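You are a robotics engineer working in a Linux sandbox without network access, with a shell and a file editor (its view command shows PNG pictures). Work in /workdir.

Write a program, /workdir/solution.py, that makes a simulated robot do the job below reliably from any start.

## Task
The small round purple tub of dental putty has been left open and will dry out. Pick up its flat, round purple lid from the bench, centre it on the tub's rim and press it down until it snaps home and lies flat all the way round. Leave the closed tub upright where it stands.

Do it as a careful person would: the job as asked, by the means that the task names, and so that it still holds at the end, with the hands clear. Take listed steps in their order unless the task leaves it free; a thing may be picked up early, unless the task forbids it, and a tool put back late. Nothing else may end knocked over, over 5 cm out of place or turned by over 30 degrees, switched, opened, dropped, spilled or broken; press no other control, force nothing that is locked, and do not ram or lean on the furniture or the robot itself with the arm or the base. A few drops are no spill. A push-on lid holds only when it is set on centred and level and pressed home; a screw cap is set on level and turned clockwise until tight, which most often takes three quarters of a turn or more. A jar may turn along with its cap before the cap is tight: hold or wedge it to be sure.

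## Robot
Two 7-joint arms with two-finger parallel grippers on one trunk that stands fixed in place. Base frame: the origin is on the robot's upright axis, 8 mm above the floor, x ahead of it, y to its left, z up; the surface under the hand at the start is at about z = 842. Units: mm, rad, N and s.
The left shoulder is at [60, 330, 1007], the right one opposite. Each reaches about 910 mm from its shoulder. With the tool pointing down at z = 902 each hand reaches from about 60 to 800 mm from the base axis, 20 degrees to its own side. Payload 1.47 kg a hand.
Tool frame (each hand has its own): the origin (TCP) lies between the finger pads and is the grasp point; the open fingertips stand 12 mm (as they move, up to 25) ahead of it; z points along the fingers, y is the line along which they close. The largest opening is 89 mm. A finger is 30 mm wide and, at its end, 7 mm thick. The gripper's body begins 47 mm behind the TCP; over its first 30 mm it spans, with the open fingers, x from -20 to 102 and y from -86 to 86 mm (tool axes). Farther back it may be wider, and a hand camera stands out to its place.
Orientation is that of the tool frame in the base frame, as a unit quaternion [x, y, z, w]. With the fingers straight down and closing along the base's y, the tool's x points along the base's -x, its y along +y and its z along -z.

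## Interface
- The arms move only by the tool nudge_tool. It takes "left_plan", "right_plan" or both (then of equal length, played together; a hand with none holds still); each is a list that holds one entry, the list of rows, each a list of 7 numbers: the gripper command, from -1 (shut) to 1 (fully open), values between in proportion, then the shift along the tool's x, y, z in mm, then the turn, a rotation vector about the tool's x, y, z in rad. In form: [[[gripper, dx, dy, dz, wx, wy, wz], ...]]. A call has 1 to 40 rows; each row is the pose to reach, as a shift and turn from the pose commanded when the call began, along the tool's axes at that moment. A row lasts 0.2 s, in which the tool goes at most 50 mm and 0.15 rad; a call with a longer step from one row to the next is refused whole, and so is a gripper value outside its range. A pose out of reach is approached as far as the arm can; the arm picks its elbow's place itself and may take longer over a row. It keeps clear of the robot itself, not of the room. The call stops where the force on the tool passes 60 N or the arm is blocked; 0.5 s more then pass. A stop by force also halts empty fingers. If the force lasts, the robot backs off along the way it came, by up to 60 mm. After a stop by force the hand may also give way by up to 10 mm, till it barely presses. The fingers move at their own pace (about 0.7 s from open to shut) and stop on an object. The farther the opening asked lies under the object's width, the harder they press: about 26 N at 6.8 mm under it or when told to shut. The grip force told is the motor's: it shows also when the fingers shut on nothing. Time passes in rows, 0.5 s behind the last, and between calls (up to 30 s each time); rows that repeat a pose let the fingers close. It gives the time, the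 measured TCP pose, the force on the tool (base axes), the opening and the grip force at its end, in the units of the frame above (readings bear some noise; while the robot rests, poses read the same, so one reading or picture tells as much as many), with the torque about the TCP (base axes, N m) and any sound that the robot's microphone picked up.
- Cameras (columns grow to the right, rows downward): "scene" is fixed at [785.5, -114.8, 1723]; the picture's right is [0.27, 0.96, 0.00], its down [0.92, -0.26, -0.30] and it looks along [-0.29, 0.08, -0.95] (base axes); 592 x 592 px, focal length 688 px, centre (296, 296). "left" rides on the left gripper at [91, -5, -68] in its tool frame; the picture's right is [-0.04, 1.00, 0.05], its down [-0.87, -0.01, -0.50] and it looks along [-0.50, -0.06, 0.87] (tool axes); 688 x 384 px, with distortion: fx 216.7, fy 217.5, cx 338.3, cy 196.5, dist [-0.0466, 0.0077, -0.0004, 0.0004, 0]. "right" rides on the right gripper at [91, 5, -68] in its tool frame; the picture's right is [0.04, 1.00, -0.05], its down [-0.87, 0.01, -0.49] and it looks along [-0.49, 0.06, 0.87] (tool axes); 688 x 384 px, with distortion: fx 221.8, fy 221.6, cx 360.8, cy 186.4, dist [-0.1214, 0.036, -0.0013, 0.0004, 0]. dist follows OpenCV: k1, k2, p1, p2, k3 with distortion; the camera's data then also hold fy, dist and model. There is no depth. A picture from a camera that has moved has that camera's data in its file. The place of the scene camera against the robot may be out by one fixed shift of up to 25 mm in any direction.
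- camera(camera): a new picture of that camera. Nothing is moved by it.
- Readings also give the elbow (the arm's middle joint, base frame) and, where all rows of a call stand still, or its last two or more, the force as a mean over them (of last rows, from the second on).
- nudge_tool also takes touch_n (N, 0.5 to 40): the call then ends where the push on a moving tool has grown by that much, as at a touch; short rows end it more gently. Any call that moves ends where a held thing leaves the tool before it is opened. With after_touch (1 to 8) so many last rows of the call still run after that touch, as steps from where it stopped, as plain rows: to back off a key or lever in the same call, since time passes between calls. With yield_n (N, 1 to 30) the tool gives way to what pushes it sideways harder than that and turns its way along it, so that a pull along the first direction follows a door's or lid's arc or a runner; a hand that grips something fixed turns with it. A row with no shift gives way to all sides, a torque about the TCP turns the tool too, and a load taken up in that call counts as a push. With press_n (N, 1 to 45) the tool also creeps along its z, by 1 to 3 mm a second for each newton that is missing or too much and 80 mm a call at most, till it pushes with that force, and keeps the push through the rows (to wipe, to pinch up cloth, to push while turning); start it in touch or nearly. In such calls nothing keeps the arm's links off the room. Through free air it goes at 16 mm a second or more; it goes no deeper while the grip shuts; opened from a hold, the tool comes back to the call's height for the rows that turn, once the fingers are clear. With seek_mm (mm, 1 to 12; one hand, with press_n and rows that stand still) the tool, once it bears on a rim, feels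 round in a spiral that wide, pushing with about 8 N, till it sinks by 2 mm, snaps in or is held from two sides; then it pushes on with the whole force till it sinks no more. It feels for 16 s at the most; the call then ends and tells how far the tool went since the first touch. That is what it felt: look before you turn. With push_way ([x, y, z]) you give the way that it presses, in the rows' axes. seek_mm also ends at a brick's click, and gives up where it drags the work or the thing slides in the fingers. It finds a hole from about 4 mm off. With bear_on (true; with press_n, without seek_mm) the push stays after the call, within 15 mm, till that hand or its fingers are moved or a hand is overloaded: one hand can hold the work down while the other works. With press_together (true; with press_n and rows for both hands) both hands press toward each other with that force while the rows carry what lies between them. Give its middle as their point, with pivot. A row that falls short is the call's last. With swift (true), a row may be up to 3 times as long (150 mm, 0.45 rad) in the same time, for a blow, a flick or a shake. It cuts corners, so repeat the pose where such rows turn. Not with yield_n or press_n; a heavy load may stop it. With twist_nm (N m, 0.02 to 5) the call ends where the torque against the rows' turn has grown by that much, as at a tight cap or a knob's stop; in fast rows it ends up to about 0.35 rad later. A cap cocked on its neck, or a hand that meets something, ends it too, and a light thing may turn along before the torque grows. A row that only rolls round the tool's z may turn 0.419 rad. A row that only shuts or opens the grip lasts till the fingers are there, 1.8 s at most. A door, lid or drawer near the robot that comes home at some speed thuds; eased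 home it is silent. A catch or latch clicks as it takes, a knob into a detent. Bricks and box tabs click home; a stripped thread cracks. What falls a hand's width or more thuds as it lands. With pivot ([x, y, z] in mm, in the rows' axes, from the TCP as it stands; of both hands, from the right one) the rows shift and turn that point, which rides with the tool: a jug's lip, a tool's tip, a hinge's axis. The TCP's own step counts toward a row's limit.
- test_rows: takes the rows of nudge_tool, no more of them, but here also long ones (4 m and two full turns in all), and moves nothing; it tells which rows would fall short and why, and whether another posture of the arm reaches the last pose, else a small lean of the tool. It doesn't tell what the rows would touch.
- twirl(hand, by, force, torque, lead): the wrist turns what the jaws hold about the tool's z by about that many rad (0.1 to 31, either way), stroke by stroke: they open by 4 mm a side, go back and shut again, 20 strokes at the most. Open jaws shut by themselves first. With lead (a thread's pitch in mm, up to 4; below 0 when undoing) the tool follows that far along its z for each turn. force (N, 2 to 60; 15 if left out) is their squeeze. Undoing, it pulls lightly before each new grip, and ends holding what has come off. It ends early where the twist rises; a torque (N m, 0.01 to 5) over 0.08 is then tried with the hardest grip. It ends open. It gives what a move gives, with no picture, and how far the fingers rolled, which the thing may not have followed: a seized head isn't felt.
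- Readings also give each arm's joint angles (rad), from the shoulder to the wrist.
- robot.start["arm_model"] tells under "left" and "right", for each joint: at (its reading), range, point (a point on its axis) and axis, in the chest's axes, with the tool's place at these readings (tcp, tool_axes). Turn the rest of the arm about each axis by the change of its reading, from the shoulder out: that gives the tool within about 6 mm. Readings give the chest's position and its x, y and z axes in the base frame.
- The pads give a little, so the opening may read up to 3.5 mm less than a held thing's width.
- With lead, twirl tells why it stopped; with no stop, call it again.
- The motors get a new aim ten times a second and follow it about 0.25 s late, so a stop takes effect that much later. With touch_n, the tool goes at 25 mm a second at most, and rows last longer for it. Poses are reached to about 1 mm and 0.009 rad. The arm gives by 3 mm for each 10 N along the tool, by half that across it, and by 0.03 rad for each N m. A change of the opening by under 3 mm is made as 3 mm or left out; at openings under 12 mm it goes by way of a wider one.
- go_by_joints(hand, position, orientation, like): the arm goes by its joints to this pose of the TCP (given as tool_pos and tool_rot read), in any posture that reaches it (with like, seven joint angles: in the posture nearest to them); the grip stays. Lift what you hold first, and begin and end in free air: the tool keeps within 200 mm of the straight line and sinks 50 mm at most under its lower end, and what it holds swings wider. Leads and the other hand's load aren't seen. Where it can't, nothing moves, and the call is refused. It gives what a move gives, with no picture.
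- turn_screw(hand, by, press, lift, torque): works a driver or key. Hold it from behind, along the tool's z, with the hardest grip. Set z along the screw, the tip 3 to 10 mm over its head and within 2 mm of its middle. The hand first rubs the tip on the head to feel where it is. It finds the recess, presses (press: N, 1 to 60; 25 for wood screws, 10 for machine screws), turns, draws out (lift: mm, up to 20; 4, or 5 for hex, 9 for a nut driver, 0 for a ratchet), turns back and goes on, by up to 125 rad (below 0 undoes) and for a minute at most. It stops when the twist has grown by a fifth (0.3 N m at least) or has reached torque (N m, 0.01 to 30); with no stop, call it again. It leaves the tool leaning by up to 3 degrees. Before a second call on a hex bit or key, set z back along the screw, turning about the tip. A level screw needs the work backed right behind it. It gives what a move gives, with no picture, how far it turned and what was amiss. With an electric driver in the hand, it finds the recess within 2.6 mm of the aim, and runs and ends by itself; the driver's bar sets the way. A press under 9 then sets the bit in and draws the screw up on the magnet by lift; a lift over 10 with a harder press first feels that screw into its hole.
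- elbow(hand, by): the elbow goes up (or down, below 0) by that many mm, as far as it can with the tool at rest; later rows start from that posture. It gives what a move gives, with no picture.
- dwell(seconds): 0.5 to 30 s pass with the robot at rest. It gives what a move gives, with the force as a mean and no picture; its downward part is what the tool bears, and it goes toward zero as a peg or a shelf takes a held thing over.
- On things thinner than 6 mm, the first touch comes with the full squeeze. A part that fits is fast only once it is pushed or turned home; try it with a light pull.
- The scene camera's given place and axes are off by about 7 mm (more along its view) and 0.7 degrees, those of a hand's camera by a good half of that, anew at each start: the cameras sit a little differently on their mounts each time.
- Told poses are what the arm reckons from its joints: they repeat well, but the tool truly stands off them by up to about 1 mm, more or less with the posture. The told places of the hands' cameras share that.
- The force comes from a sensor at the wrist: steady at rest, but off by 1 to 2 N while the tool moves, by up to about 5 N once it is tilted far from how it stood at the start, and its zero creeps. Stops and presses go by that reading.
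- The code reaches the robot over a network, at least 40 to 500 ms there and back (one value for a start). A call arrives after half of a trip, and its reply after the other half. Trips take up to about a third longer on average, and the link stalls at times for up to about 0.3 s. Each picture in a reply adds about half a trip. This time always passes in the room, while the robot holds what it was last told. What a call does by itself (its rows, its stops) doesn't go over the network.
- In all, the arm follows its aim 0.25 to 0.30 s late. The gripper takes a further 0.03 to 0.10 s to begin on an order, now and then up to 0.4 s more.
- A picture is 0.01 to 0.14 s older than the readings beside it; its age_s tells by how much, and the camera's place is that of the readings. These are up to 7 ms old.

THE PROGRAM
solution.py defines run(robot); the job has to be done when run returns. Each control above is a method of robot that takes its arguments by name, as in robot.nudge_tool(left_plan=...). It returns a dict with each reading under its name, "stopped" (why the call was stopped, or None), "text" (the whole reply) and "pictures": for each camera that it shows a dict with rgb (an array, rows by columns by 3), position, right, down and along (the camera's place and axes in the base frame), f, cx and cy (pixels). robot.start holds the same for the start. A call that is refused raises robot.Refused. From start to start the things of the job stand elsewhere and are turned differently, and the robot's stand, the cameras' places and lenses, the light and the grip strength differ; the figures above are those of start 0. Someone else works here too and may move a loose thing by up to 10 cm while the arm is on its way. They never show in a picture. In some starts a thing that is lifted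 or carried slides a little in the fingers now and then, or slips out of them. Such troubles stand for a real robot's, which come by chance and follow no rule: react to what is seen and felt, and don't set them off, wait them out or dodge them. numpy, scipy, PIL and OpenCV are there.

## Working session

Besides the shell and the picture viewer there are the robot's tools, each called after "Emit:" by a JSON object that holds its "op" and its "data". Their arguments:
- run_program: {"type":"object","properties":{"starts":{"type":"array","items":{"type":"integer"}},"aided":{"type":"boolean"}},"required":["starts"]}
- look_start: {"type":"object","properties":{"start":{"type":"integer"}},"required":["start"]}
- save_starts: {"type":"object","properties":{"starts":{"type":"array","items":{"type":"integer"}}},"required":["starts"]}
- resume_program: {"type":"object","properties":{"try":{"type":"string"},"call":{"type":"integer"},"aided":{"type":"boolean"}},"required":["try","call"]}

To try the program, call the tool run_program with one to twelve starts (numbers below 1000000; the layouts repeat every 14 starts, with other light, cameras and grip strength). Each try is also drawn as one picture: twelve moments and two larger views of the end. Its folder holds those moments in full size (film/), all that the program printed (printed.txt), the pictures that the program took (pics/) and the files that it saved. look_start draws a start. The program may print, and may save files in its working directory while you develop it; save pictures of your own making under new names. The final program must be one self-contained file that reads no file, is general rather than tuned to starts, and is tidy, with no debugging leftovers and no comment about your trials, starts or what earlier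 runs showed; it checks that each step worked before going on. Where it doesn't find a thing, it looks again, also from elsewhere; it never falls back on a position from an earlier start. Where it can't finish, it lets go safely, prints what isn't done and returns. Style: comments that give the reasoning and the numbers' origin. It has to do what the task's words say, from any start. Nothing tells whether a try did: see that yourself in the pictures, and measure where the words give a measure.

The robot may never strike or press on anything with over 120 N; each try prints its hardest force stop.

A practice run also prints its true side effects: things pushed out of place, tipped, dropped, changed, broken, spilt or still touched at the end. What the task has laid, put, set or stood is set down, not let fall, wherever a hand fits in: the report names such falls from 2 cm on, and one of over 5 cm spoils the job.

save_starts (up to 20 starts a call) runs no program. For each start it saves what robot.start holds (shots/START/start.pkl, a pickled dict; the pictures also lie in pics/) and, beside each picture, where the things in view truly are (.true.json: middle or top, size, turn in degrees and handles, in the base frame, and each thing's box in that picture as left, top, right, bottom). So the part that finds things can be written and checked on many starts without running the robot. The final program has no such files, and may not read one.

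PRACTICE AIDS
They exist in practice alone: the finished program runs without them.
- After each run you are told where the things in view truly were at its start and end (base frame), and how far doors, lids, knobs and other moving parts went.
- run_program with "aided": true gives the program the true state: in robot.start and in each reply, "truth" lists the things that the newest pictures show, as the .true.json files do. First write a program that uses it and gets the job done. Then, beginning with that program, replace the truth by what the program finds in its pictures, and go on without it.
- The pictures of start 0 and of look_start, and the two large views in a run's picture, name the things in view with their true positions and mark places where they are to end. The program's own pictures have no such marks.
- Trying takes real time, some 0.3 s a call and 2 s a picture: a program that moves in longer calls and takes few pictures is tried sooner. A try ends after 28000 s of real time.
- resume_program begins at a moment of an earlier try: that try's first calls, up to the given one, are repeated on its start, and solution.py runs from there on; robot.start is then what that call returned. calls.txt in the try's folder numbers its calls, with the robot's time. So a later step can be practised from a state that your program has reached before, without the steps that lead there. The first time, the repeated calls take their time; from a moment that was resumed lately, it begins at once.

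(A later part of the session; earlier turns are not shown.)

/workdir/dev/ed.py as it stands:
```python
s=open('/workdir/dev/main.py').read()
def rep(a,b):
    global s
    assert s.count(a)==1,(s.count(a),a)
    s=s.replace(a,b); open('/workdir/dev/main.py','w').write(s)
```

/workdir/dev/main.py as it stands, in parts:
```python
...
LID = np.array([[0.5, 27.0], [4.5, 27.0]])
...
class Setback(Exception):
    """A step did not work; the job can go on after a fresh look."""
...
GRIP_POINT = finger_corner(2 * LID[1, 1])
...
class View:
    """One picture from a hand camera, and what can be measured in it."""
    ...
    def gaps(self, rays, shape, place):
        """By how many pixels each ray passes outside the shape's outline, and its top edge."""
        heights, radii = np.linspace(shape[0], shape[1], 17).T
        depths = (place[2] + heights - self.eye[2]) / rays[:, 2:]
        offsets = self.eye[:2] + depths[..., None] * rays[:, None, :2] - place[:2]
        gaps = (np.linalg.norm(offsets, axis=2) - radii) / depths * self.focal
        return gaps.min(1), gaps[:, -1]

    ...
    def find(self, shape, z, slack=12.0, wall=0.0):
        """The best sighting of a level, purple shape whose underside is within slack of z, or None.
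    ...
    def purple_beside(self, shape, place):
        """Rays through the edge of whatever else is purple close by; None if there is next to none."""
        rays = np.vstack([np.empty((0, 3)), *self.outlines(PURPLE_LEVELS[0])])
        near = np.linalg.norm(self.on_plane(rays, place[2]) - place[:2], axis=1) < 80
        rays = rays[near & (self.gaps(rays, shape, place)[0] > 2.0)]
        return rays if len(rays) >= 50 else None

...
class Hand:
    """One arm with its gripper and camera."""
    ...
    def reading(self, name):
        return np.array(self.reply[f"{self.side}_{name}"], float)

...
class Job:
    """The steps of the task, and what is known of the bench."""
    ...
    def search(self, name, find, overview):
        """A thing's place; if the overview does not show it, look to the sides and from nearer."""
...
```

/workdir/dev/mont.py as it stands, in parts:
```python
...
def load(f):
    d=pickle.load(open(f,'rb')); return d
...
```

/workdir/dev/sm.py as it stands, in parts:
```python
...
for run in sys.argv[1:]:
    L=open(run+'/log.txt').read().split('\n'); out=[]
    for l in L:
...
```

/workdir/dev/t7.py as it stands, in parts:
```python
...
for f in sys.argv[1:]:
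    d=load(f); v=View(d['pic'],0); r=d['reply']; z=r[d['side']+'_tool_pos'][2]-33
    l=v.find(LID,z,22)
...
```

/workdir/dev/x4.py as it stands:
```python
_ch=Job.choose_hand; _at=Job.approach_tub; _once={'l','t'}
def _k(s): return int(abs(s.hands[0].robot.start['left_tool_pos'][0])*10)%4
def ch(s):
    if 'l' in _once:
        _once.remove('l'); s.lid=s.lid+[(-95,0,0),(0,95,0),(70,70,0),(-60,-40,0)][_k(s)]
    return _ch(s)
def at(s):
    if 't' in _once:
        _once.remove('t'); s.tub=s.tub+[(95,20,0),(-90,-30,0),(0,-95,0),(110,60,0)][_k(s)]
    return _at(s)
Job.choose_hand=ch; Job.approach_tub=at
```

View /workdir/dev/m0.png

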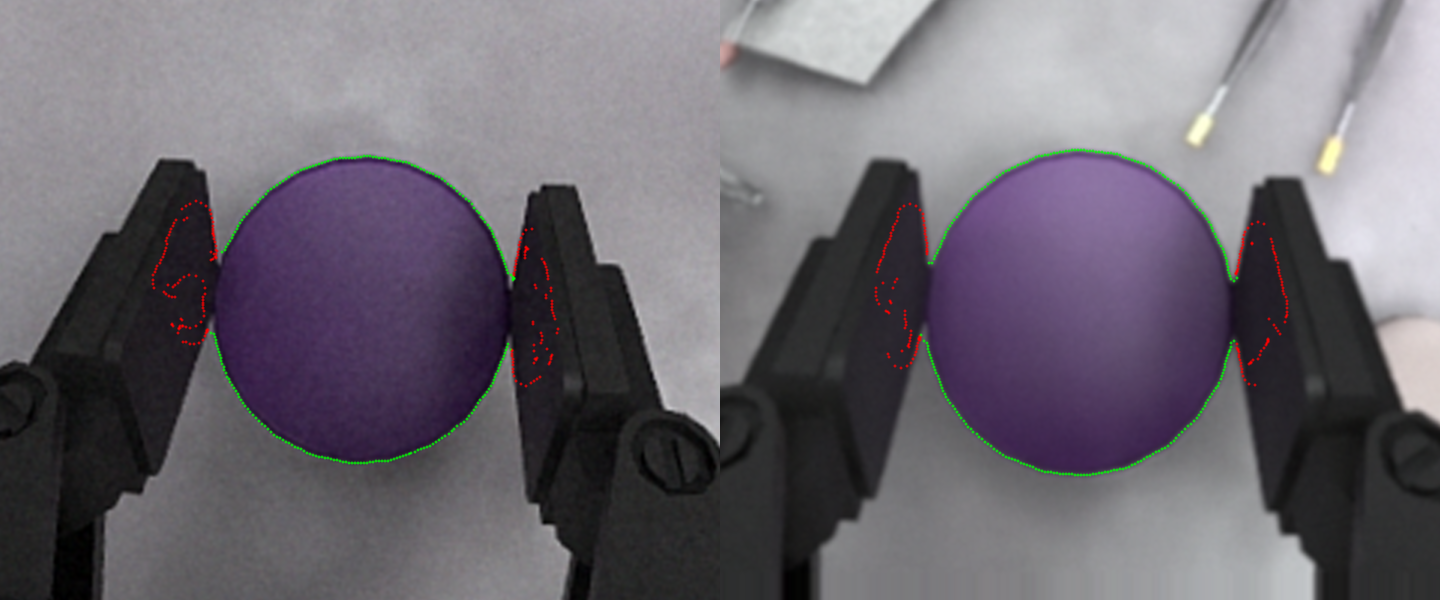

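```bash
cd /workdir && PYTHONPATH=dev python - <<'E'
from ed import rep
rep('''        """Rays through the edge of whatever else is purple close by; None if there is next to none."""
''','''        """Rays through the edge of whatever else is purple within 80 mm of that shape."""
''')
rep('''        rays = rays[near & (self.gaps(rays, shape, place)[0] > 2.0)]
        return rays if len(rays) >= 50 else None
''','''        return rays[near & (self.gaps(rays, shape, place)[0] > 2.0)]
''')
rep('''        if rays is None:
            return None
''','''        if len(rays) < 50:
            return None
''')
rep('''    def push(self, force):''','''    def on_pads(self, view, rays):
        """Which rays end on the pads' inner faces (30 mm wide, with 4 mm to spare)."""
        eye, rays = (view.eye - self.reading("tool_pos")) @ self.axes, rays @ self.axes
        sideways = np.sign(rays[:, 1:2]) * self.reading("opening") / 2 - eye[1]
        hits = eye + rays * sideways / rays[:, 1:2]
        return (abs(hits[:, 0]) < 15 + 4) & (hits[:, 2] < GRIP_POINT[2] + 4)

    def push(self, force):''')
rep('''        if over_tub and view.purple_beside(self.lid_shape, seen.place) is not None:
            raise Setback("the tub is no longer under the lid")
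''','''        if over_tub:
            beside = view.purple_beside(self.lid_shape, seen.place)
            if np.sum(~self.hand.on_pads(view, beside)) > 30:    # the pads mirror the lid's colour
                raise Setback("the tub is no longer under the lid")
''')
E
cat > dev/t6.py <<'E'
import sys,glob,re; sys.path.insert(0,'dev')
from main import *; from mont import *
n=bad=0
for run in sorted(glob.glob('runs/01[1-9]*')+glob.glob('runs/0[2-9]*')):
    try: L=open(run+'/log.txt').read().split('\n')
    except: continue
    for a,b in zip(L,L[1:]):
        if re.search('set_on (move|lower)',a) and 'look ' in b:
            d=load(f'{run}/v{int(b.split()[1]):02d}.pkl'); v=View(d['pic'],0); r=d['reply']; z=r[d['side']+'_tool_pos'][2]-33
            h=Hand.__new__(Hand); h.side=d['side']; h.reply=r
            if h.reading('opening')>60: continue
            l=v.find(LID,z,22); n+=1
            if not l: print(run,b,'none'); continue
            rays=v.purple_beside(LID,l.place); k=(~h.on_pads(v,rays)).sum()
            if k>0: print(run,b.strip(),len(rays),k,l.support)
print(n)
E
python dev/t6.py
```

```text
runs/011_start100 look 18 16 1 0.9583333333333334
runs/011_start100 look 19 7 1 0.9166666666666666
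runs/013_start107 look 10 95 1 0.9583333333333334
runs/016_start23 look 36 107 4 1.0
61
```

```bash
cd /workdir && cat > dev/x5.py <<'E'
_so=Job.set_on; _o5=[1]
def so(s):
    if _o5[0]:
        _o5[0]=0; s.tub=s.tub+[(9,0,0),(0,14,0),(-12,0,0),(0,-25,0)][_k(s)]
    return _so(s)
Job.set_on=so
E
cat dev/main.py dev/dbg.py dev/x4.py dev/x5.py > solution.py; cat dev/sm.py
```

```text
import sys,re,numpy as np
for run in sys.argv[1:]:
    L=open(run+'/log.txt').read().split('\n'); out=[]
    for l in L:
        m=re.match(r'\s*([\d.]+) (\w) (\w+) (\w+) \[([^\]]*)\] \[([^\]]*)\]',l)
        if not m: continue
        k=m[3]+'.'+m[4]; hd=' '.join(str(round(float(x))) for x in m[6].split())
        if k=='pick_up.lower': out.append(f'P({m[2]} {hd})')
        if k=='set_on.lower': out.append(f'S({hd})')
        if k=='press_home.lower': out.append('press')
        if k=='survey.move': out.append('sv')
        if k=='put_aside.lower': out.append('aside')
        if 'snap' in l: out.append('SNAP')
        if 'left the tool' in l: out.append('SLIP:'+m[3])
        for w in ('thud','blocked','reach','short'):
            if w in l: out.append(w.upper())
    sup=[float(x) for x in re.findall(r'\]\), ([\d.]+),',' '.join(L))]
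    print(run[5:],' '.join(out),'minsup',min(sup),'none',sum(' None r' in l for l in L))
```

Emit:
{"op": "run_program", "data": {"starts": [2,13,23], "aided": true}}

```text
start 2: the program ran to its end; ended at 121 s after 69 calls; force stops 0; side effects: none; picture: runs/017_start2/film.png
truly, at the start (base frame, mm): putty tub middle [719.0, 108.0, 868.0], turned 20.0 degrees; end lamp lower arm middle [564.0, -260.0, 1129.0], turned to 0.0 degrees (shut -30.0, open 30.0); end lamp swivel middle [531.0, -278.0, 897.0], turned to 0.0 degrees (shut -70.0, open 70.0); syringe screw plunger middle [746.0, 259.0, 946.0], turned to 0.0 degrees (shut 0.0, open 360.0); syringe screw plunger middle [745.0, 293.0, 946.0], turned to 0.0 degrees (shut 0.0, open 360.0); dentine syringe middle [746.0, 259.0, 892.0], turned 98.0 degrees; dentine syringe middle [745.0, 293.0, 892.0], turned 94.0 degrees; syringe screw plunger middle [765.0, 293.0, 946.0], turned to 0.0 degrees (shut 0.0, open 360.0); syringe cap middle [746.0, 259.0, 863.0], turned 98.0 degrees; syringe screw plunger middle [785.0, 260.0, 946.0], turned to 0.0 degrees (shut 0.0, open 360.0); syringe screw plunger middle [737.0, 399.0, 946.0], turned to -0.0 degrees (shut 0.0, open 360.0); dentine syringe middle [765.0, 293.0, 892.0], turned 81.0 degrees; syringe screw plunger middle [784.0, 294.0, 946.0], turned to 0.0 degrees (shut 0.0, open 360.0); dentine syringe rack middle [775.0, 277.0, 884.0], turned 91.0 degrees; teaching lamp swivel middle [623.0, 510.0, 897.0], turned to -0.0 degrees (shut -70.0, open 70.0); dentine syringe middle [785.0, 260.0, 892.0], turned 96.0 degrees
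truly, at the end (base frame, mm): putty tub middle [719.0, 108.0, 868.0], turned 20.0 degrees; end lamp lower arm middle [564.0, -260.0, 1129.0], turned to 0.0 degrees (shut -30.0, open 30.0); putty tub lid middle [719.0, 108.0, 887.0], turned 156.0 degrees; end lamp swivel middle [531.0, -278.0, 897.0], turned to 0.0 degrees (shut -70.0, open 70.0); syringe screw plunger middle [746.0, 259.0, 946.0], turned to 0.0 degrees (shut 0.0, open 360.0); dentine syringe middle [746.0, 259.0, 892.0], turned 98.0 degrees; syringe screw plunger middle [745.0, 293.0, 946.0], turned to 0.0 degrees (shut 0.0, open 360.0); syringe screw plunger middle [785.0, 260.0, 946.0], turned to 0.0 degrees (shut 0.0, open 360.0); syringe cap middle [746.0, 259.0, 863.0], turned 98.0 degrees; syringe screw plunger middle [765.0, 293.0, 946.0], turned to 0.0 degrees (shut 0.0, open 360.0); dentine syringe middle [745.0, 293.0, 892.0], turned 94.0 degrees; syringe screw plunger middle [805.0, 260.0, 946.0], turned to 0.0 degrees (shut 0.0, open 360.0); dentine syringe middle [785.0, 260.0, 892.0], turned 96.0 degrees; syringe screw plunger middle [784.0, 294.0, 946.0], turned to 0.0 degrees (shut 0.0, open 360.0); dentine syringe rack middle [775.0, 277.0, 884.0], turned 91.0 degrees; dentine syringe middle [765.0, 293.0, 892.0], turned 81.0 degrees
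truly, parts that move: end lamp lower arm turns from -30 (shut) to 30 (open) degrees: 0 at the start, 0 to 0 on the way, 0 at the end; end lamp swivel turns from -70 (shut) to 70 (open) degrees: 0 at the start, 0 to 0 on the way, 0 at the end; syringe screw plunger turns from 0 (shut) to 360 (open) degrees: 0 at the start, 0 to 0 on the way, 0 at the end; syringe screw plunger turns from 0 (shut) to 360 (open) degrees: 0 at the start, 0 to 0 on the way, 0 at the end; syringe screw plunger turns from 0 (shut) to 360 (open) degrees: 0 at the start, 0 to 0 on the way, 0 at the end; syringe screw plunger turns from 0 (shut) to 360 (open) degrees: 0 at the start, 0 to 0 on the way, 0 at the end; syringe screw plunger turns from 0 (shut) to 360 (open) degrees: -0 at the start, -0 to -0 on the way, -0 at the end; syringe screw plunger turns from 0 (shut) to 360 (open) degrees: 0 at the start, 0 to 0 on the way, 0 at the end
Setback: the lid is no longer where it was.
Setback: the tub is no longer under the lid.
The lid has snapped home and lies flat on the tub.

start 13: the program ran to its end; ended at 121 s after 71 calls; force stops 0; side effects: none; picture: runs/017_start13/film.png
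truly, at the start (base frame, mm): putty tub middle [629.0, 75.0, 874.0], turned 60.0 degrees; end lamp lower arm middle [568.0, -239.0, 1135.0], turned to 0.0 degrees (shut -30.0, open 30.0); end lamp swivel middle [537.0, -261.0, 903.0], turned to 0.0 degrees (shut -70.0, open 70.0); syringe screw plunger middle [680.0, 299.0, 952.0], turned to 0.0 degrees (shut 0.0, open 360.0); syringe screw plunger middle [675.0, 332.0, 952.0], turned to 0.0 degrees (shut 0.0, open 360.0); dentine syringe middle [680.0, 299.0, 898.0], turned 106.0 degrees; syringe screw plunger middle [694.0, 335.0, 952.0], turned to 0.0 degrees (shut 0.0, open 360.0); dentine syringe middle [675.0, 332.0, 898.0], turned 102.0 degrees; syringe screw plunger middle [718.0, 305.0, 952.0], turned to 0.0 degrees (shut 0.0, open 360.0); syringe screw plunger middle [713.0, 338.0, 952.0], turned to 0.0 degrees (shut 0.0, open 360.0); dentine syringe middle [694.0, 335.0, 898.0], turned 89.0 degrees; syringe screw plunger middle [738.0, 308.0, 952.0], turned to 0.0 degrees (shut 0.0, open 360.0); dentine syringe rack middle [706.0, 320.0, 890.0], turned 99.0 degrees; dentine syringe middle [718.0, 305.0, 898.0], turned 104.0 degrees; syringe screw plunger middle [652.0, 436.0, 952.0], turned to -0.0 degrees (shut 0.0, open 360.0); syringe screw plunger middle [732.0, 341.0, 952.0], turned to 0.0 degrees (shut 0.0, open 360.0)
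truly, at the end (base frame, mm): putty tub lid middle [630.0, 76.0, 893.0], turned 124.0 degrees; end lamp lower arm middle [568.0, -239.0, 1135.0], turned to 0.0 degrees (shut -30.0, open 30.0); end lamp swivel middle [537.0, -261.0, 903.0], turned to 0.0 degrees (shut -70.0, open 70.0); syringe screw plunger middle [680.0, 299.0, 952.0], turned to 0.0 degrees (shut 0.0, open 360.0); dentine syringe middle [680.0, 299.0, 898.0], turned 106.0 degrees; syringe screw plunger middle [675.0, 332.0, 952.0], turned to 0.0 degrees (shut 0.0, open 360.0); syringe screw plunger middle [718.0, 305.0, 952.0], turned to 0.0 degrees (shut 0.0, open 360.0); syringe cap middle [680.0, 299.0, 869.0], turned 106.0 degrees; loose tip cap middle [810.0, -54.0, 863.0], turned -179.0 degrees; dentine syringe middle [675.0, 332.0, 898.0], turned 102.0 degrees; dentine syringe middle [718.0, 305.0, 898.0], turned 104.0 degrees; felt polishing pad middle [799.0, 167.0, 864.0], turned 75.0 degrees; dentine syringe rack middle [706.0, 320.0, 890.0], turned 99.0 degrees; dentine syringe middle [694.0, 335.0, 898.0], turned 89.0 degrees; syringe cap middle [675.0, 332.0, 869.0], turned 102.0 degrees; dentine syringe middle [738.0, 308.0, 898.0], turned 91.0 degrees
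truly, parts that move: end lamp lower arm turns from -30 (shut) to 30 (open) degrees: 0 at the start, 0 to 0 on the way, 0 at the end; end lamp swivel turns from -70 (shut) to 70 (open) degrees: 0 at the start, 0 to 0 on the way, 0 at the end; syringe screw plunger turns from 0 (shut) to 360 (open) degrees: 0 at the start, 0 to 0 on the way, 0 at the end; syringe screw plunger turns from 0 (shut) to 360 (open) degrees: 0 at the start, 0 to 0 on the way, 0 at the end; syringe screw plunger turns from 0 (shut) to 360 (open) degrees: 0 at the start, 0 to 0 on the way, 0 at the end; syringe screw plunger turns from 0 (shut) to 360 (open) degrees: 0 at the start, 0 to 0 on the way, 0 at the end; syringe screw plunger turns from 0 (shut) to 360 (open) degrees: 0 at the start, 0 to 0 on the way, 0 at the end; syringe screw plunger turns from 0 (shut) to 360 (open) degrees: 0 at the start, 0 to 0 on the way, 0 at the end
Setback: the lid is no longer where it was.
Setback: the tub is no longer under the lid.
The lid has snapped home and lies flat on the tub.

start 23: the program ran to its end; ended at 146 s after 73 calls; force stops 0; side effects: none; picture: runs/017_start23/film.png
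truly, at the start (base frame, mm): putty tub middle [762.0, 96.0, 874.0], turned -36.0 degrees; end lamp lower arm middle [622.0, -288.0, 1135.0], turned to 0.0 degrees (shut -30.0, open 30.0); end lamp swivel middle [589.0, -307.0, 903.0], turned to 0.0 degrees (shut -70.0, open 70.0)
truly, at the end (base frame, mm): putty tub middle [754.0, 93.0, 874.0], turned -37.0 degrees; putty tub lid middle [754.0, 93.0, 893.0], turned -180.0 degrees; end lamp lower arm middle [622.0, -288.0, 1135.0], turned to 0.0 degrees (shut -30.0, open 30.0); end lamp swivel middle [589.0, -307.0, 903.0], turned to 0.0 degrees (shut -70.0, open 70.0); syringe screw plunger middle [783.0, 238.0, 952.0], turned to -0.0 degrees (shut 0.0, open 360.0); teaching lamp swivel middle [650.0, 484.0, 903.0], turned to -0.0 degrees (shut -70.0, open 70.0); dentine syringe middle [783.0, 238.0, 898.0], turned 101.0 degrees; syringe screw plunger middle [781.0, 271.0, 952.0], turned to -0.0 degrees (shut 0.0, open 360.0); teaching lamp lower arm middle [704.0, 503.0, 1120.0], turned to 0.0 degrees (shut -30.0, open 30.0); syringe screw plunger middle [822.0, 240.0, 952.0], turned to -0.0 degrees (shut 0.0, open 360.0); dentine syringe middle [781.0, 271.0, 898.0], turned 97.0 degrees; syringe screw plunger middle [800.0, 273.0, 952.0], turned to -0.0 degrees (shut 0.0, open 360.0); dentine syringe middle [822.0, 240.0, 898.0], turned 99.0 degrees; dentine syringe middle [800.0, 273.0, 898.0], turned 84.0 degrees; dentine syringe rack middle [811.0, 256.0, 890.0], turned 94.0 degrees; syringe screw plunger middle [820.0, 274.0, 952.0], turned to -0.0 degrees (shut 0.0, open 360.0)
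truly, parts that move: end lamp lower arm turns from -30 (shut) to 30 (open) degrees: 0 at the start, 0 to 0 on the way, 0 at the end; end lamp swivel turns from -70 (shut) to 70 (open) degrees: 0 at the start, 0 to 0 on the way, 0 at the end; teaching lamp swivel turns from -70 (shut) to 70 (open) degrees: -0 at the start, -0 to -0 on the way, -0 at the end; teaching lamp lower arm turns from -30 (shut) to 30 (open) degrees: 0 at the start, 0 to 0 on the way, 0 at the end; syringe screw plunger turns from 0 (shut) to 360 (open) degrees: -0 at the start, -0 to -0 on the way, -0 at the end; syringe screw plunger turns from 0 (shut) to 360 (open) degrees: -0 at the start, -0 to -0 on the way, -0 at the end; syringe screw plunger turns from 0 (shut) to 360 (open) degrees: -0 at the start, -0 to -0 on the way, -0 at the end; syringe screw plunger turns from 0 (shut) to 360 (open) degrees: -0 at the start, -0 to -0 on the way, -0 at the end
Setback: the tub is no longer under the lid.
The lid has snapped home and lies flat on the tub.
```

```bash
cd /workdir && python dev/sm.py runs/017*; grep -v '^      look' runs/017_start23/log.txt | sed -E 's/ q \[[^]]*\]//' | cut -c1-210 | tail -62
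```

```text
017_start13 sv P(l -21 45) aside P(l -16 45) S(18 45) press SNAP minsup 0.88 none 2
017_start2 sv P(l -31 50) aside P(l -13 45) S(16 45) press SNAP minsup 0.75 none 1
017_start23 sv sv P(r -26 45) aside P(r -13 45) S(13 45) press press SNAP minsup 0.92 none 0
      find lid 853.0 (array([ 817.2, -170.4,  857.5]), 1.0, 0.32) r 27.0
  33.4 r approach_lid move [ 772.2 -148.   950.6] [-25.6  45. ] F [-1.8  0.4 -1.8] op 65.9 
      find lid 857.5 (array([ 816. , -172.4,  857.7]), 1.0, 0.0) r 27.0
  35.8 r approach_lid move [ 815.7 -172.4  900.2] [-25.6  45. ] F [-1.8  0.7 -2. ] op 65.9 
      find lid 857.7 (array([ 815.3, -172.9,  857.4]), 1.0, 0.0) r 27.0
  37.8 r pick_up move [ 816.1 -172.3  871.2] [-25.6  45. ] F [-1.4  0.5 -1.9] op 65.9 
  41.5 r pick_up lower [ 815.1 -173.1  856.4] [-25.6  45. ] F [-2.1  0.5 -1.2] op 65.9 ["stopped in row 14 (right hand): the force on the tool changed by as much as was asked; the commanded pose now lies on the
      find lid 857.4 (array([ 815. , -173.1,  857.4]), 0.92, 0.0) r 27.0
  44.0 r pick_up set_fingers [ 815.4 -173.5  858.5] [-25.6  45. ] F [-2.6 -0.1  0.6] op 53.6 
  45.9 r pick_up move [ 815.1 -172.6  898.5] [-25.6  45. ] F [-1.6  0.6 -2.1] op 53.6 
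  51.0 r sight_tub move [660.    8.2 899.5] [-2.7 45. ] F [-1.2  1.  -1.8] op 53.6 
      find tub 858.1 (array([761.2,  95.8, 860.3]), 0.96, 0.33) r 26.0
  53.8 r sight_tub move [661.6  64.  900.3] [17.5 45. ] F [-0.7  1.  -1.4] op 53.6 
      find tub 858.1 (array([761.6,  95.7, 859.4]), 1.0, 0.28) r 26.0
  56.3 r sight_tub move [704.2  78.2 899.5] [17.5 45. ] F [-0.8  1.3 -1.8] op 53.6 
      find tub 858.1 (array([761.8,  95.6, 858.6]), 1.0, 0.0) r 26.0
      find lid 899.5 (array([703.7,  78. , 899. ]), 0.92, 0.0) r 27.0
  59.8 r set_on move [750.2  96.4 901. ] [17.5 45. ] F [-0.5  1.  -1.3] op 53.6 
      find lid 901.0 (array([749.9,  95.8, 900.4]), 0.92, 0.0) r 27.0
  62.2 r put_aside move [749.8  96.2 899.5] [17.5 45. ] F [-0.7  1.1 -1.8] op 53.6 
  66.0 r put_aside move [639.6 -29.9 900.8] [-12.8  45. ] F [-1.1  0.7 -1.9] op 53.6 
  73.5 r put_aside lower [640.6 -30.1 858.6] [-12.8  45. ] F [-1.9  0.6 -1.4] op 53.6 ["stopped in row 33 (right hand): the force on the tool changed by as much as was asked; the commanded pose now lies on the 
  75.4 r put_aside set_fingers [640.6 -30.  858.6] [-12.8  45. ] F [-1.2  0.6 -1.9] op 65.5 
  77.4 r let_go move [640.3 -29.9 935.7] [-12.8  45. ] F [-1.7  0.8 -1.9] op 65.5 
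  79.1 r let_go set_fingers [640.4 -30.1 935.2] [-12.8  45. ] F [-1.6  0.7 -2. ] op 65.5 
      find lid 858.1 (array([640.9, -29.6, 858.3]), 1.0, 0.0) r 27.0
  81.6 r approach_lid move [591.9 -18.8 953.3] [-12.6  45. ] F [-1.4  0.5 -2. ] op 65.5 
      find lid 858.3 (array([641. , -29.5, 858.9]), 1.0, 0.0) r 27.0
  83.9 r approach_lid move [641.  -29.1 899.9] [-12.6  45. ] F [-1.5  0.9 -1.9] op 65.5 
      find lid 858.9 (array([640.7, -29.8, 858.2]), 1.0, 0.0) r 27.0
  86.0 r pick_up move [640.4 -29.9 872.1] [-12.6  45. ] F [-1.5  0.5 -2. ] op 65.5 
  90.0 r pick_up lower [641.6 -30.1 856.3] [-12.6  45. ] F [-1.6  0.3 -1.4] op 65.5 ["stopped in row 15 (right hand): the force on the tool changed by as much as was asked; the commanded pose now lies on the ro
      find lid 858.2 (array([640.1, -30. , 858.1]), 1.0, 0.0) r 27.0
  92.6 r pick_up set_fingers [641.1 -29.  858.4] [-12.6  45. ] F [-1.1  1.8  1. ] op 53.6 
  94.5 r pick_up move [640.5 -29.7 898.5] [-12.6  45. ] F [-1.4  0.6 -2.1] op 53.6 
  97.4 r sight_tub move [647.8  71.9 899.6] [12.9 45. ] F [-0.9  1.  -1.7] op 53.6 
      find tub 858.0 (array([761.7,  95.8, 859.2]), 1.0, 0.34) r 26.0
 100.1 r sight_tub move [703.8  82.  899.4] [12.9 45. ] F [-0.9  0.9 -1.3] op 53.6 
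      find tub 858.0 (array([761.8,  95.5, 858.4]), 1.0, 0.0) r 26.0
      find lid 899.4 (array([702.8,  81.6, 898.9]), 0.92, 0.0) r 27.0
 103.7 r set_on move [762.6  96.1 899.9] [12.9 45. ] F [-0.8  0.6 -1.9] op 53.6 
      find lid 899.9 (array([761.7,  96. , 900.1]), 0.96, 0.0) r 27.0
 107.2 r set_on lower [762.3  96.2 891.7] [12.9 45. ] F [-0.8  1.  -0.7] op 53.6 ["stopped in row 10 (right hand): the force on the tool changed by as much as was asked; the commanded pose now lies on the row's
      find lid 891.7 (array([761.9,  95.9, 891.3]), 1.0, 0.0) r 27.0
 109.9 r set_on set_fingers [762.3  96.3 891.8] [12.9 45. ] F [-0.7  1.  -1.6] op 66.2 
 111.2 r set_on move [761.7  96.  912. ] [12.9 45. ] F [-0.7  1.1 -1.6] op 66.2 
      find lid 892.0 (array([761.9,  96.2, 891.1]), 1.0, 0.0) r 27.0
 114.0 r press_home set_fingers [763.2  96.2 910.1] [12.9 45. ] F [-0.7  0.9 -1.5] op 0.0 
 115.3 r press_home move [762.4  96.5 905.9] [12.9 45. ] F [-1.   1.  -1.5] op 0.0 
 118.0 r press_home lower [761.9  96.4 897.4] [12.9 45. ] F [-1.   0.8 -0.7] op 0.0 ["stopped in row 9 (right hand): the force on the tool changed by as much as was asked; the commanded pose now lies on the row
 123.3 r press_home push [761.9  96.6 897.3] [12.9 45. ] F [-0.6  1.5  0.3] op 0.0 ["stopped in row 21 (right hand): the force on the tool changed by as much as was asked; the commanded pose now lies on the row
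 124.9 r press_home move [718.   85.8 920.9] [12.9 45. ] F [-0.9  1.  -1.5] op 0.0 
      find lid 892.0 (array([755.7,  94. , 891.4]), 0.92, 0.0) r 27.0
 127.0 r press_home move [755.9  93.4 905.2] [12.9 45. ] F [-0.9  0.5 -1.3] op 0.0 
 129.9 r press_home lower [756.2  94.8 897.6] [12.9 45. ] F [-0.7  0.8 -0.6] op 0.0 ["stopped in row 10 (right hand): the force on the tool changed by as much as was asked; the commanded pose now lies on the ro
 131.6 r press_home push [756.   94.8 897.1] [12.9 45. ] F [-0.9  0.8  6.2] op 0.0 
 136.9 r press_home push [757.   95.5 896.2] [12.9 45. ] F [-2.1  0.9  1.4] op 0.0 ['heard: snap', "stopped in row 22 (right hand): the force on the tool changed by as much as was asked; the commanded pose now 
 138.8 r press_home move [712.3  83.  920.8] [12.9 45. ] F [-1.   1.  -1.7] op 0.0 
      find lid 892.0 (array([753.8,  93.3, 890.5]), 0.92, 0.0) r 27.0
 140.7 r let_go move [711.9  84.  933.8] [12.9 45. ] F [-0.9  1.4 -1.7] op 0.0 
 143.0 r let_go set_fingers [710.6  83.1 935.4] [12.9 45. ] F [-1.   1.1 -1.7] op 65.9 
 146.3 r withdraw move [ 480.    18.6 1034.7] [ 0. 58.] F [-1.8  1.4 -2.3] op 65.9 
```

```bash
cd /workdir && cat dev/main.py dev/dbg.py > solution.py
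```

```text
(no output)
```

Emit:
{"op": "run_program", "data": {"starts": [114,115,116,117,118,119,120,121,122,123,124,125]}}

```text
start 114: the program ran to its end; ended at 66 s after 37 calls; force stops 0; side effects: none; picture: runs/018_start114/film.png
truly, at the start (base frame, mm): putty tub middle [719.0, 108.0, 868.0], turned 20.0 degrees; end lamp lower arm middle [564.0, -260.0, 1129.0], turned to 0.0 degrees (shut -30.0, open 30.0); end lamp swivel middle [531.0, -278.0, 897.0], turned to 0.0 degrees (shut -70.0, open 70.0); syringe screw plunger middle [746.0, 259.0, 946.0], turned to 0.0 degrees (shut 0.0, open 360.0)
truly, at the end (base frame, mm): end lamp lower arm middle [564.0, -260.0, 1129.0], turned to 0.0 degrees (shut -30.0, open 30.0); putty tub lid middle [717.0, 109.0, 887.0], turned 157.0 degrees; end lamp swivel middle [531.0, -278.0, 897.0], turned to 0.0 degrees (shut -70.0, open 70.0); syringe screw plunger middle [746.0, 259.0, 946.0], turned to 0.0 degrees (shut 0.0, open 360.0); dentine syringe middle [746.0, 259.0, 892.0], turned 98.0 degrees; syringe screw plunger middle [745.0, 293.0, 946.0], turned to 0.0 degrees (shut 0.0, open 360.0); syringe screw plunger middle [785.0, 260.0, 946.0], turned to 0.0 degrees (shut 0.0, open 360.0); syringe cap middle [746.0, 259.0, 863.0], turned 98.0 degrees; syringe screw plunger middle [765.0, 294.0, 946.0], turned to 0.0 degrees (shut 0.0, open 360.0); dentine syringe middle [745.0, 293.0, 892.0], turned 94.0 degrees; syringe screw plunger middle [804.0, 260.0, 946.0], turned to 0.0 degrees (shut 0.0, open 360.0); dentine syringe middle [785.0, 260.0, 892.0], turned 96.0 degrees; end lamp upper arm middle [727.0, -171.0, 1353.0], turned to 0.0 degrees (shut -35.0, open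 35.0); syringe screw plunger middle [784.0, 294.0, 946.0], turned to 0.0 degrees (shut 0.0, open 360.0); dentine syringe rack middle [775.0, 277.0, 884.0], turned 91.0 degrees; felt polishing pad middle [844.0, 104.0, 858.0], turned 137.0 degrees
truly, parts that move: end lamp lower arm turns from -30 (shut) to 30 (open) degrees: 0 at the start, 0 to 0 on the way, 0 at the end; end lamp swivel turns from -70 (shut) to 70 (open) degrees: 0 at the start, 0 to 0 on the way, 0 at the end; syringe screw plunger turns from 0 (shut) to 360 (open) degrees: 0 at the start, 0 to 0 on the way, 0 at the end; teaching lamp swivel turns from -70 (shut) to 70 (open) degrees: -0 at the start, -0 to -0 on the way, -0 at the end; teaching lamp lower arm turns from -30 (shut) to 30 (open) degrees: 0 at the start, 0 to 0 on the way, 0 at the end; syringe screw plunger turns from 0 (shut) to 360 (open) degrees: 0 at the start, 0 to 0 on the way, 0 at the end; syringe screw plunger turns from 0 (shut) to 360 (open) degrees: 0 at the start, 0 to 0 on the way, 0 at the end; syringe screw plunger turns from 0 (shut) to 360 (open) degrees: 0 at the start, 0 to 0 on the way, 0 at the end
The lid has snapped home and lies flat on the tub.

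start 115: the program ran to its end; ended at 65 s after 37 calls; force stops 0; side effects: none; picture: runs/018_start115/film.png
truly, at the start (base frame, mm): putty tub middle [744.0, 98.0, 858.0], turned 49.0 degrees; end lamp lower arm middle [566.0, -275.0, 1120.0], turned to 0.0 degrees (shut -30.0, open 30.0); end lamp swivel middle [535.0, -296.0, 888.0], turned to 0.0 degrees (shut -70.0, open 70.0); syringe screw plunger middle [696.0, 259.0, 936.0], turned to 0.0 degrees (shut 0.0, open 360.0); syringe screw plunger middle [692.0, 293.0, 936.0], turned to 0.0 degrees (shut 0.0, open 360.0); dentine syringe middle [696.0, 259.0, 883.0], turned 104.0 degrees; syringe screw plunger middle [711.0, 295.0, 936.0], turned to 0.0 degrees (shut 0.0, open 360.0); dentine syringe middle [692.0, 293.0, 883.0], turned 100.0 degrees; syringe screw plunger middle [735.0, 264.0, 936.0], turned to 0.0 degrees (shut 0.0, open 360.0); syringe screw plunger middle [730.0, 298.0, 936.0], turned to 0.0 degrees (shut 0.0, open 360.0); dentine syringe middle [711.0, 295.0, 883.0], turned 87.0 degrees; syringe screw plunger middle [673.0, 398.0, 936.0], turned to -0.0 degrees (shut 0.0, open 360.0); dentine syringe rack middle [723.0, 280.0, 874.0], turned 97.0 degrees; syringe screw plunger middle [754.0, 266.0, 936.0], turned to 0.0 degrees (shut 0.0, open 360.0); dentine syringe middle [735.0, 264.0, 883.0], turned 102.0 degrees; syringe screw plunger middle [750.0, 300.0, 936.0], turned to 0.0 degrees (shut 0.0, open 360.0)
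truly, at the end (base frame, mm): end lamp lower arm middle [566.0, -275.0, 1120.0], turned to 0.0 degrees (shut -30.0, open 30.0); end lamp swivel middle [535.0, -296.0, 888.0], turned to 0.0 degrees (shut -70.0, open 70.0); putty tub lid middle [743.0, 98.0, 877.0], turned 142.0 degrees; syringe screw plunger middle [696.0, 259.0, 936.0], turned to 0.0 degrees (shut 0.0, open 360.0); dentine syringe middle [696.0, 259.0, 883.0], turned 104.0 degrees; syringe screw plunger middle [692.0, 293.0, 936.0], turned to 0.0 degrees (shut 0.0, open 360.0); syringe screw plunger middle [735.0, 264.0, 936.0], turned to 0.0 degrees (shut 0.0, open 360.0); syringe screw plunger middle [711.0, 295.0, 936.0], turned to 0.0 degrees (shut 0.0, open 360.0); syringe cap middle [696.0, 259.0, 853.0], turned 104.0 degrees; dentine syringe middle [692.0, 293.0, 883.0], turned 100.0 degrees; syringe screw plunger middle [754.0, 266.0, 936.0], turned to 0.0 degrees (shut 0.0, open 360.0); dentine syringe middle [735.0, 264.0, 883.0], turned 102.0 degrees; syringe screw plunger middle [730.0, 298.0, 936.0], turned to 0.0 degrees (shut 0.0, open 360.0); dentine syringe rack middle [723.0, 280.0, 874.0], turned 97.0 degrees; dentine syringe middle [711.0, 295.0, 883.0], turned 87.0 degrees; dappen dish middle [818.0, -28.0, 849.0], turned 39.0 degrees
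truly, parts that move: end lamp lower arm turns from -30 (shut) to 30 (open) degrees: 0 at the start, 0 to 0 on the way, 0 at the end; end lamp swivel turns from -70 (shut) to 70 (open) degrees: 0 at the start, 0 to 0 on the way, 0 at the end; syringe screw plunger turns from 0 (shut) to 360 (open) degrees: 0 at the start, 0 to 0 on the way, 0 at the end; syringe screw plunger turns from 0 (shut) to 360 (open) degrees: 0 at the start, 0 to 0 on the way, 0 at the end; syringe screw plunger turns from 0 (shut) to 360 (open) degrees: 0 at the start, 0 to 0 on the way, 0 at the end; syringe screw plunger turns from 0 (shut) to 360 (open) degrees: 0 at the start, 0 to 0 on the way, 0 at the end; syringe screw plunger turns from 0 (shut) to 360 (open) degrees: 0 at the start, 0 to 0 on the way, 0 at the end; syringe screw plunger turns from 0 (shut) to 360 (open) degrees: -0 at the start, -0 to -0 on the way, -0 at the end
The lid has snapped home and lies flat on the tub.

start 116: the program ran to its end; ended at 84 s after 53 calls; force stops 0; side effects: none; picture: runs/018_start116/film.png
truly, at the start (base frame, mm): putty tub middle [658.0, 74.0, 868.0], turned -44.0 degrees; end lamp lower arm middle [577.0, -253.0, 1130.0], turned to 0.0 degrees (shut -30.0, open 30.0); end lamp swivel middle [545.0, -273.0, 898.0], turned to 0.0 degrees (shut -70.0, open 70.0); syringe screw plunger middle [719.0, 278.0, 946.0], turned to -0.0 degrees (shut 0.0, open 360.0); syringe screw plunger middle [716.0, 312.0, 946.0], turned to -0.0 degrees (shut 0.0, open 360.0); dentine syringe middle [719.0, 278.0, 893.0], turned 103.0 degrees; syringe screw plunger middle [735.0, 313.0, 946.0], turned to 0.0 degrees (shut 0.0, open 360.0); dentine syringe middle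 [716.0, 312.0, 893.0], turned 99.0 degrees; syringe screw plunger middle [758.0, 282.0, 946.0], turned to -0.0 degrees (shut 0.0, open 360.0); syringe cap middle [719.0, 278.0, 864.0], turned 103.0 degrees; syringe screw plunger middle [754.0, 315.0, 946.0], turned to -0.0 degrees (shut 0.0, open 360.0); dentine syringe middle [735.0, 313.0, 893.0], turned 86.0 degrees; syringe screw plunger middle [699.0, 417.0, 946.0], turned to -0.0 degrees (shut 0.0, open 360.0); dentine syringe rack middle [746.0, 298.0, 885.0], turned 96.0 degrees; dentine syringe middle [758.0, 282.0, 893.0], turned 101.0 degrees; syringe screw plunger middle [777.0, 283.0, 946.0], turned to 0.0 degrees (shut 0.0, open 360.0)
truly, at the end (base frame, mm): putty tub lid middle [659.0, 73.0, 888.0], turned 107.0 degrees; end lamp lower arm middle [577.0, -253.0, 1130.0], turned to 0.0 degrees (shut -30.0, open 30.0); end lamp swivel middle [545.0, -273.0, 898.0], turned to 0.0 degrees (shut -70.0, open 70.0); syringe screw plunger middle [719.0, 278.0, 946.0], turned to -0.0 degrees (shut 0.0, open 360.0); dentine syringe middle [719.0, 278.0, 893.0], turned 103.0 degrees; syringe screw plunger middle [716.0, 312.0, 946.0], turned to -0.0 degrees (shut 0.0, open 360.0); syringe screw plunger middle [758.0, 282.0, 946.0], turned to -0.0 degrees (shut 0.0, open 360.0); syringe cap middle [719.0, 278.0, 864.0], turned 103.0 degrees; dentine syringe middle [716.0, 312.0, 893.0], turned 99.0 degrees; syringe screw plunger middle [777.0, 283.0, 946.0], turned to 0.0 degrees (shut 0.0, open 360.0); dentine syringe middle [758.0, 282.0, 893.0], turned 101.0 degrees; syringe screw plunger middle [754.0, 315.0, 946.0], turned to -0.0 degrees (shut 0.0, open 360.0); dentine syringe rack middle [746.0, 298.0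, 885.0], turned 96.0 degrees; dentine syringe middle [735.0, 313.0, 893.0], turned 86.0 degrees; syringe cap middle [716.0, 312.0, 864.0], turned 99.0 degrees; end lamp upper arm middle [733.0, -153.0, 1353.0], turned to 0.0 degrees (shut -35.0, open 35.0)
truly, parts that move: end lamp lower arm turns from -30 (shut) to 30 (open) degrees: 0 at the start, 0 to 0 on the way, 0 at the end; end lamp swivel turns from -70 (shut) to 70 (open) degrees: 0 at the start, 0 to 0 on the way, 0 at the end; syringe screw plunger turns from 0 (shut) to 360 (open) degrees: -0 at the start, -0 to -0 on the way, -0 at the end; syringe screw plunger turns from 0 (shut) to 360 (open) degrees: -0 at the start, -0 to -0 on the way, -0 at the end; syringe screw plunger turns from 0 (shut) to 360 (open) degrees: 0 at the start, 0 to 0 on the way, 0 at the end; syringe screw plunger turns from 0 (shut) to 360 (open) degrees: -0 at the start, -0 to -0 on the way, -0 at the end; syringe screw plunger turns from 0 (shut) to 360 (open) degrees: -0 at the start, -0 to -0 on the way, -0 at the end; syringe screw plunger turns from 0 (shut) to 360 (open) degrees: -0 at the start, -0 to -0 on the way, -0 at the end
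Setback: the lid has slipped out of the fingers.
The lid has snapped home and lies flat on the tub.

start 117: the program ran to its end; ended at 75 s after 37 calls; force stops 0; side effects: none; picture: runs/018_start117/film.png
truly, at the start (base frame, mm): putty tub middle [758.0, 98.0, 864.0], turned -144.0 degrees; end lamp lower arm middle [596.0, -250.0, 1125.0], turned to 0.0 degrees (shut -30.0, open 30.0); end lamp swivel middle [564.0, -270.0, 893.0], turned to 0.0 degrees (shut -70.0, open 70.0); syringe screw plunger middle [748.0, 278.0, 941.0], turned to 0.0 degrees (shut 0.0, open 360.0)
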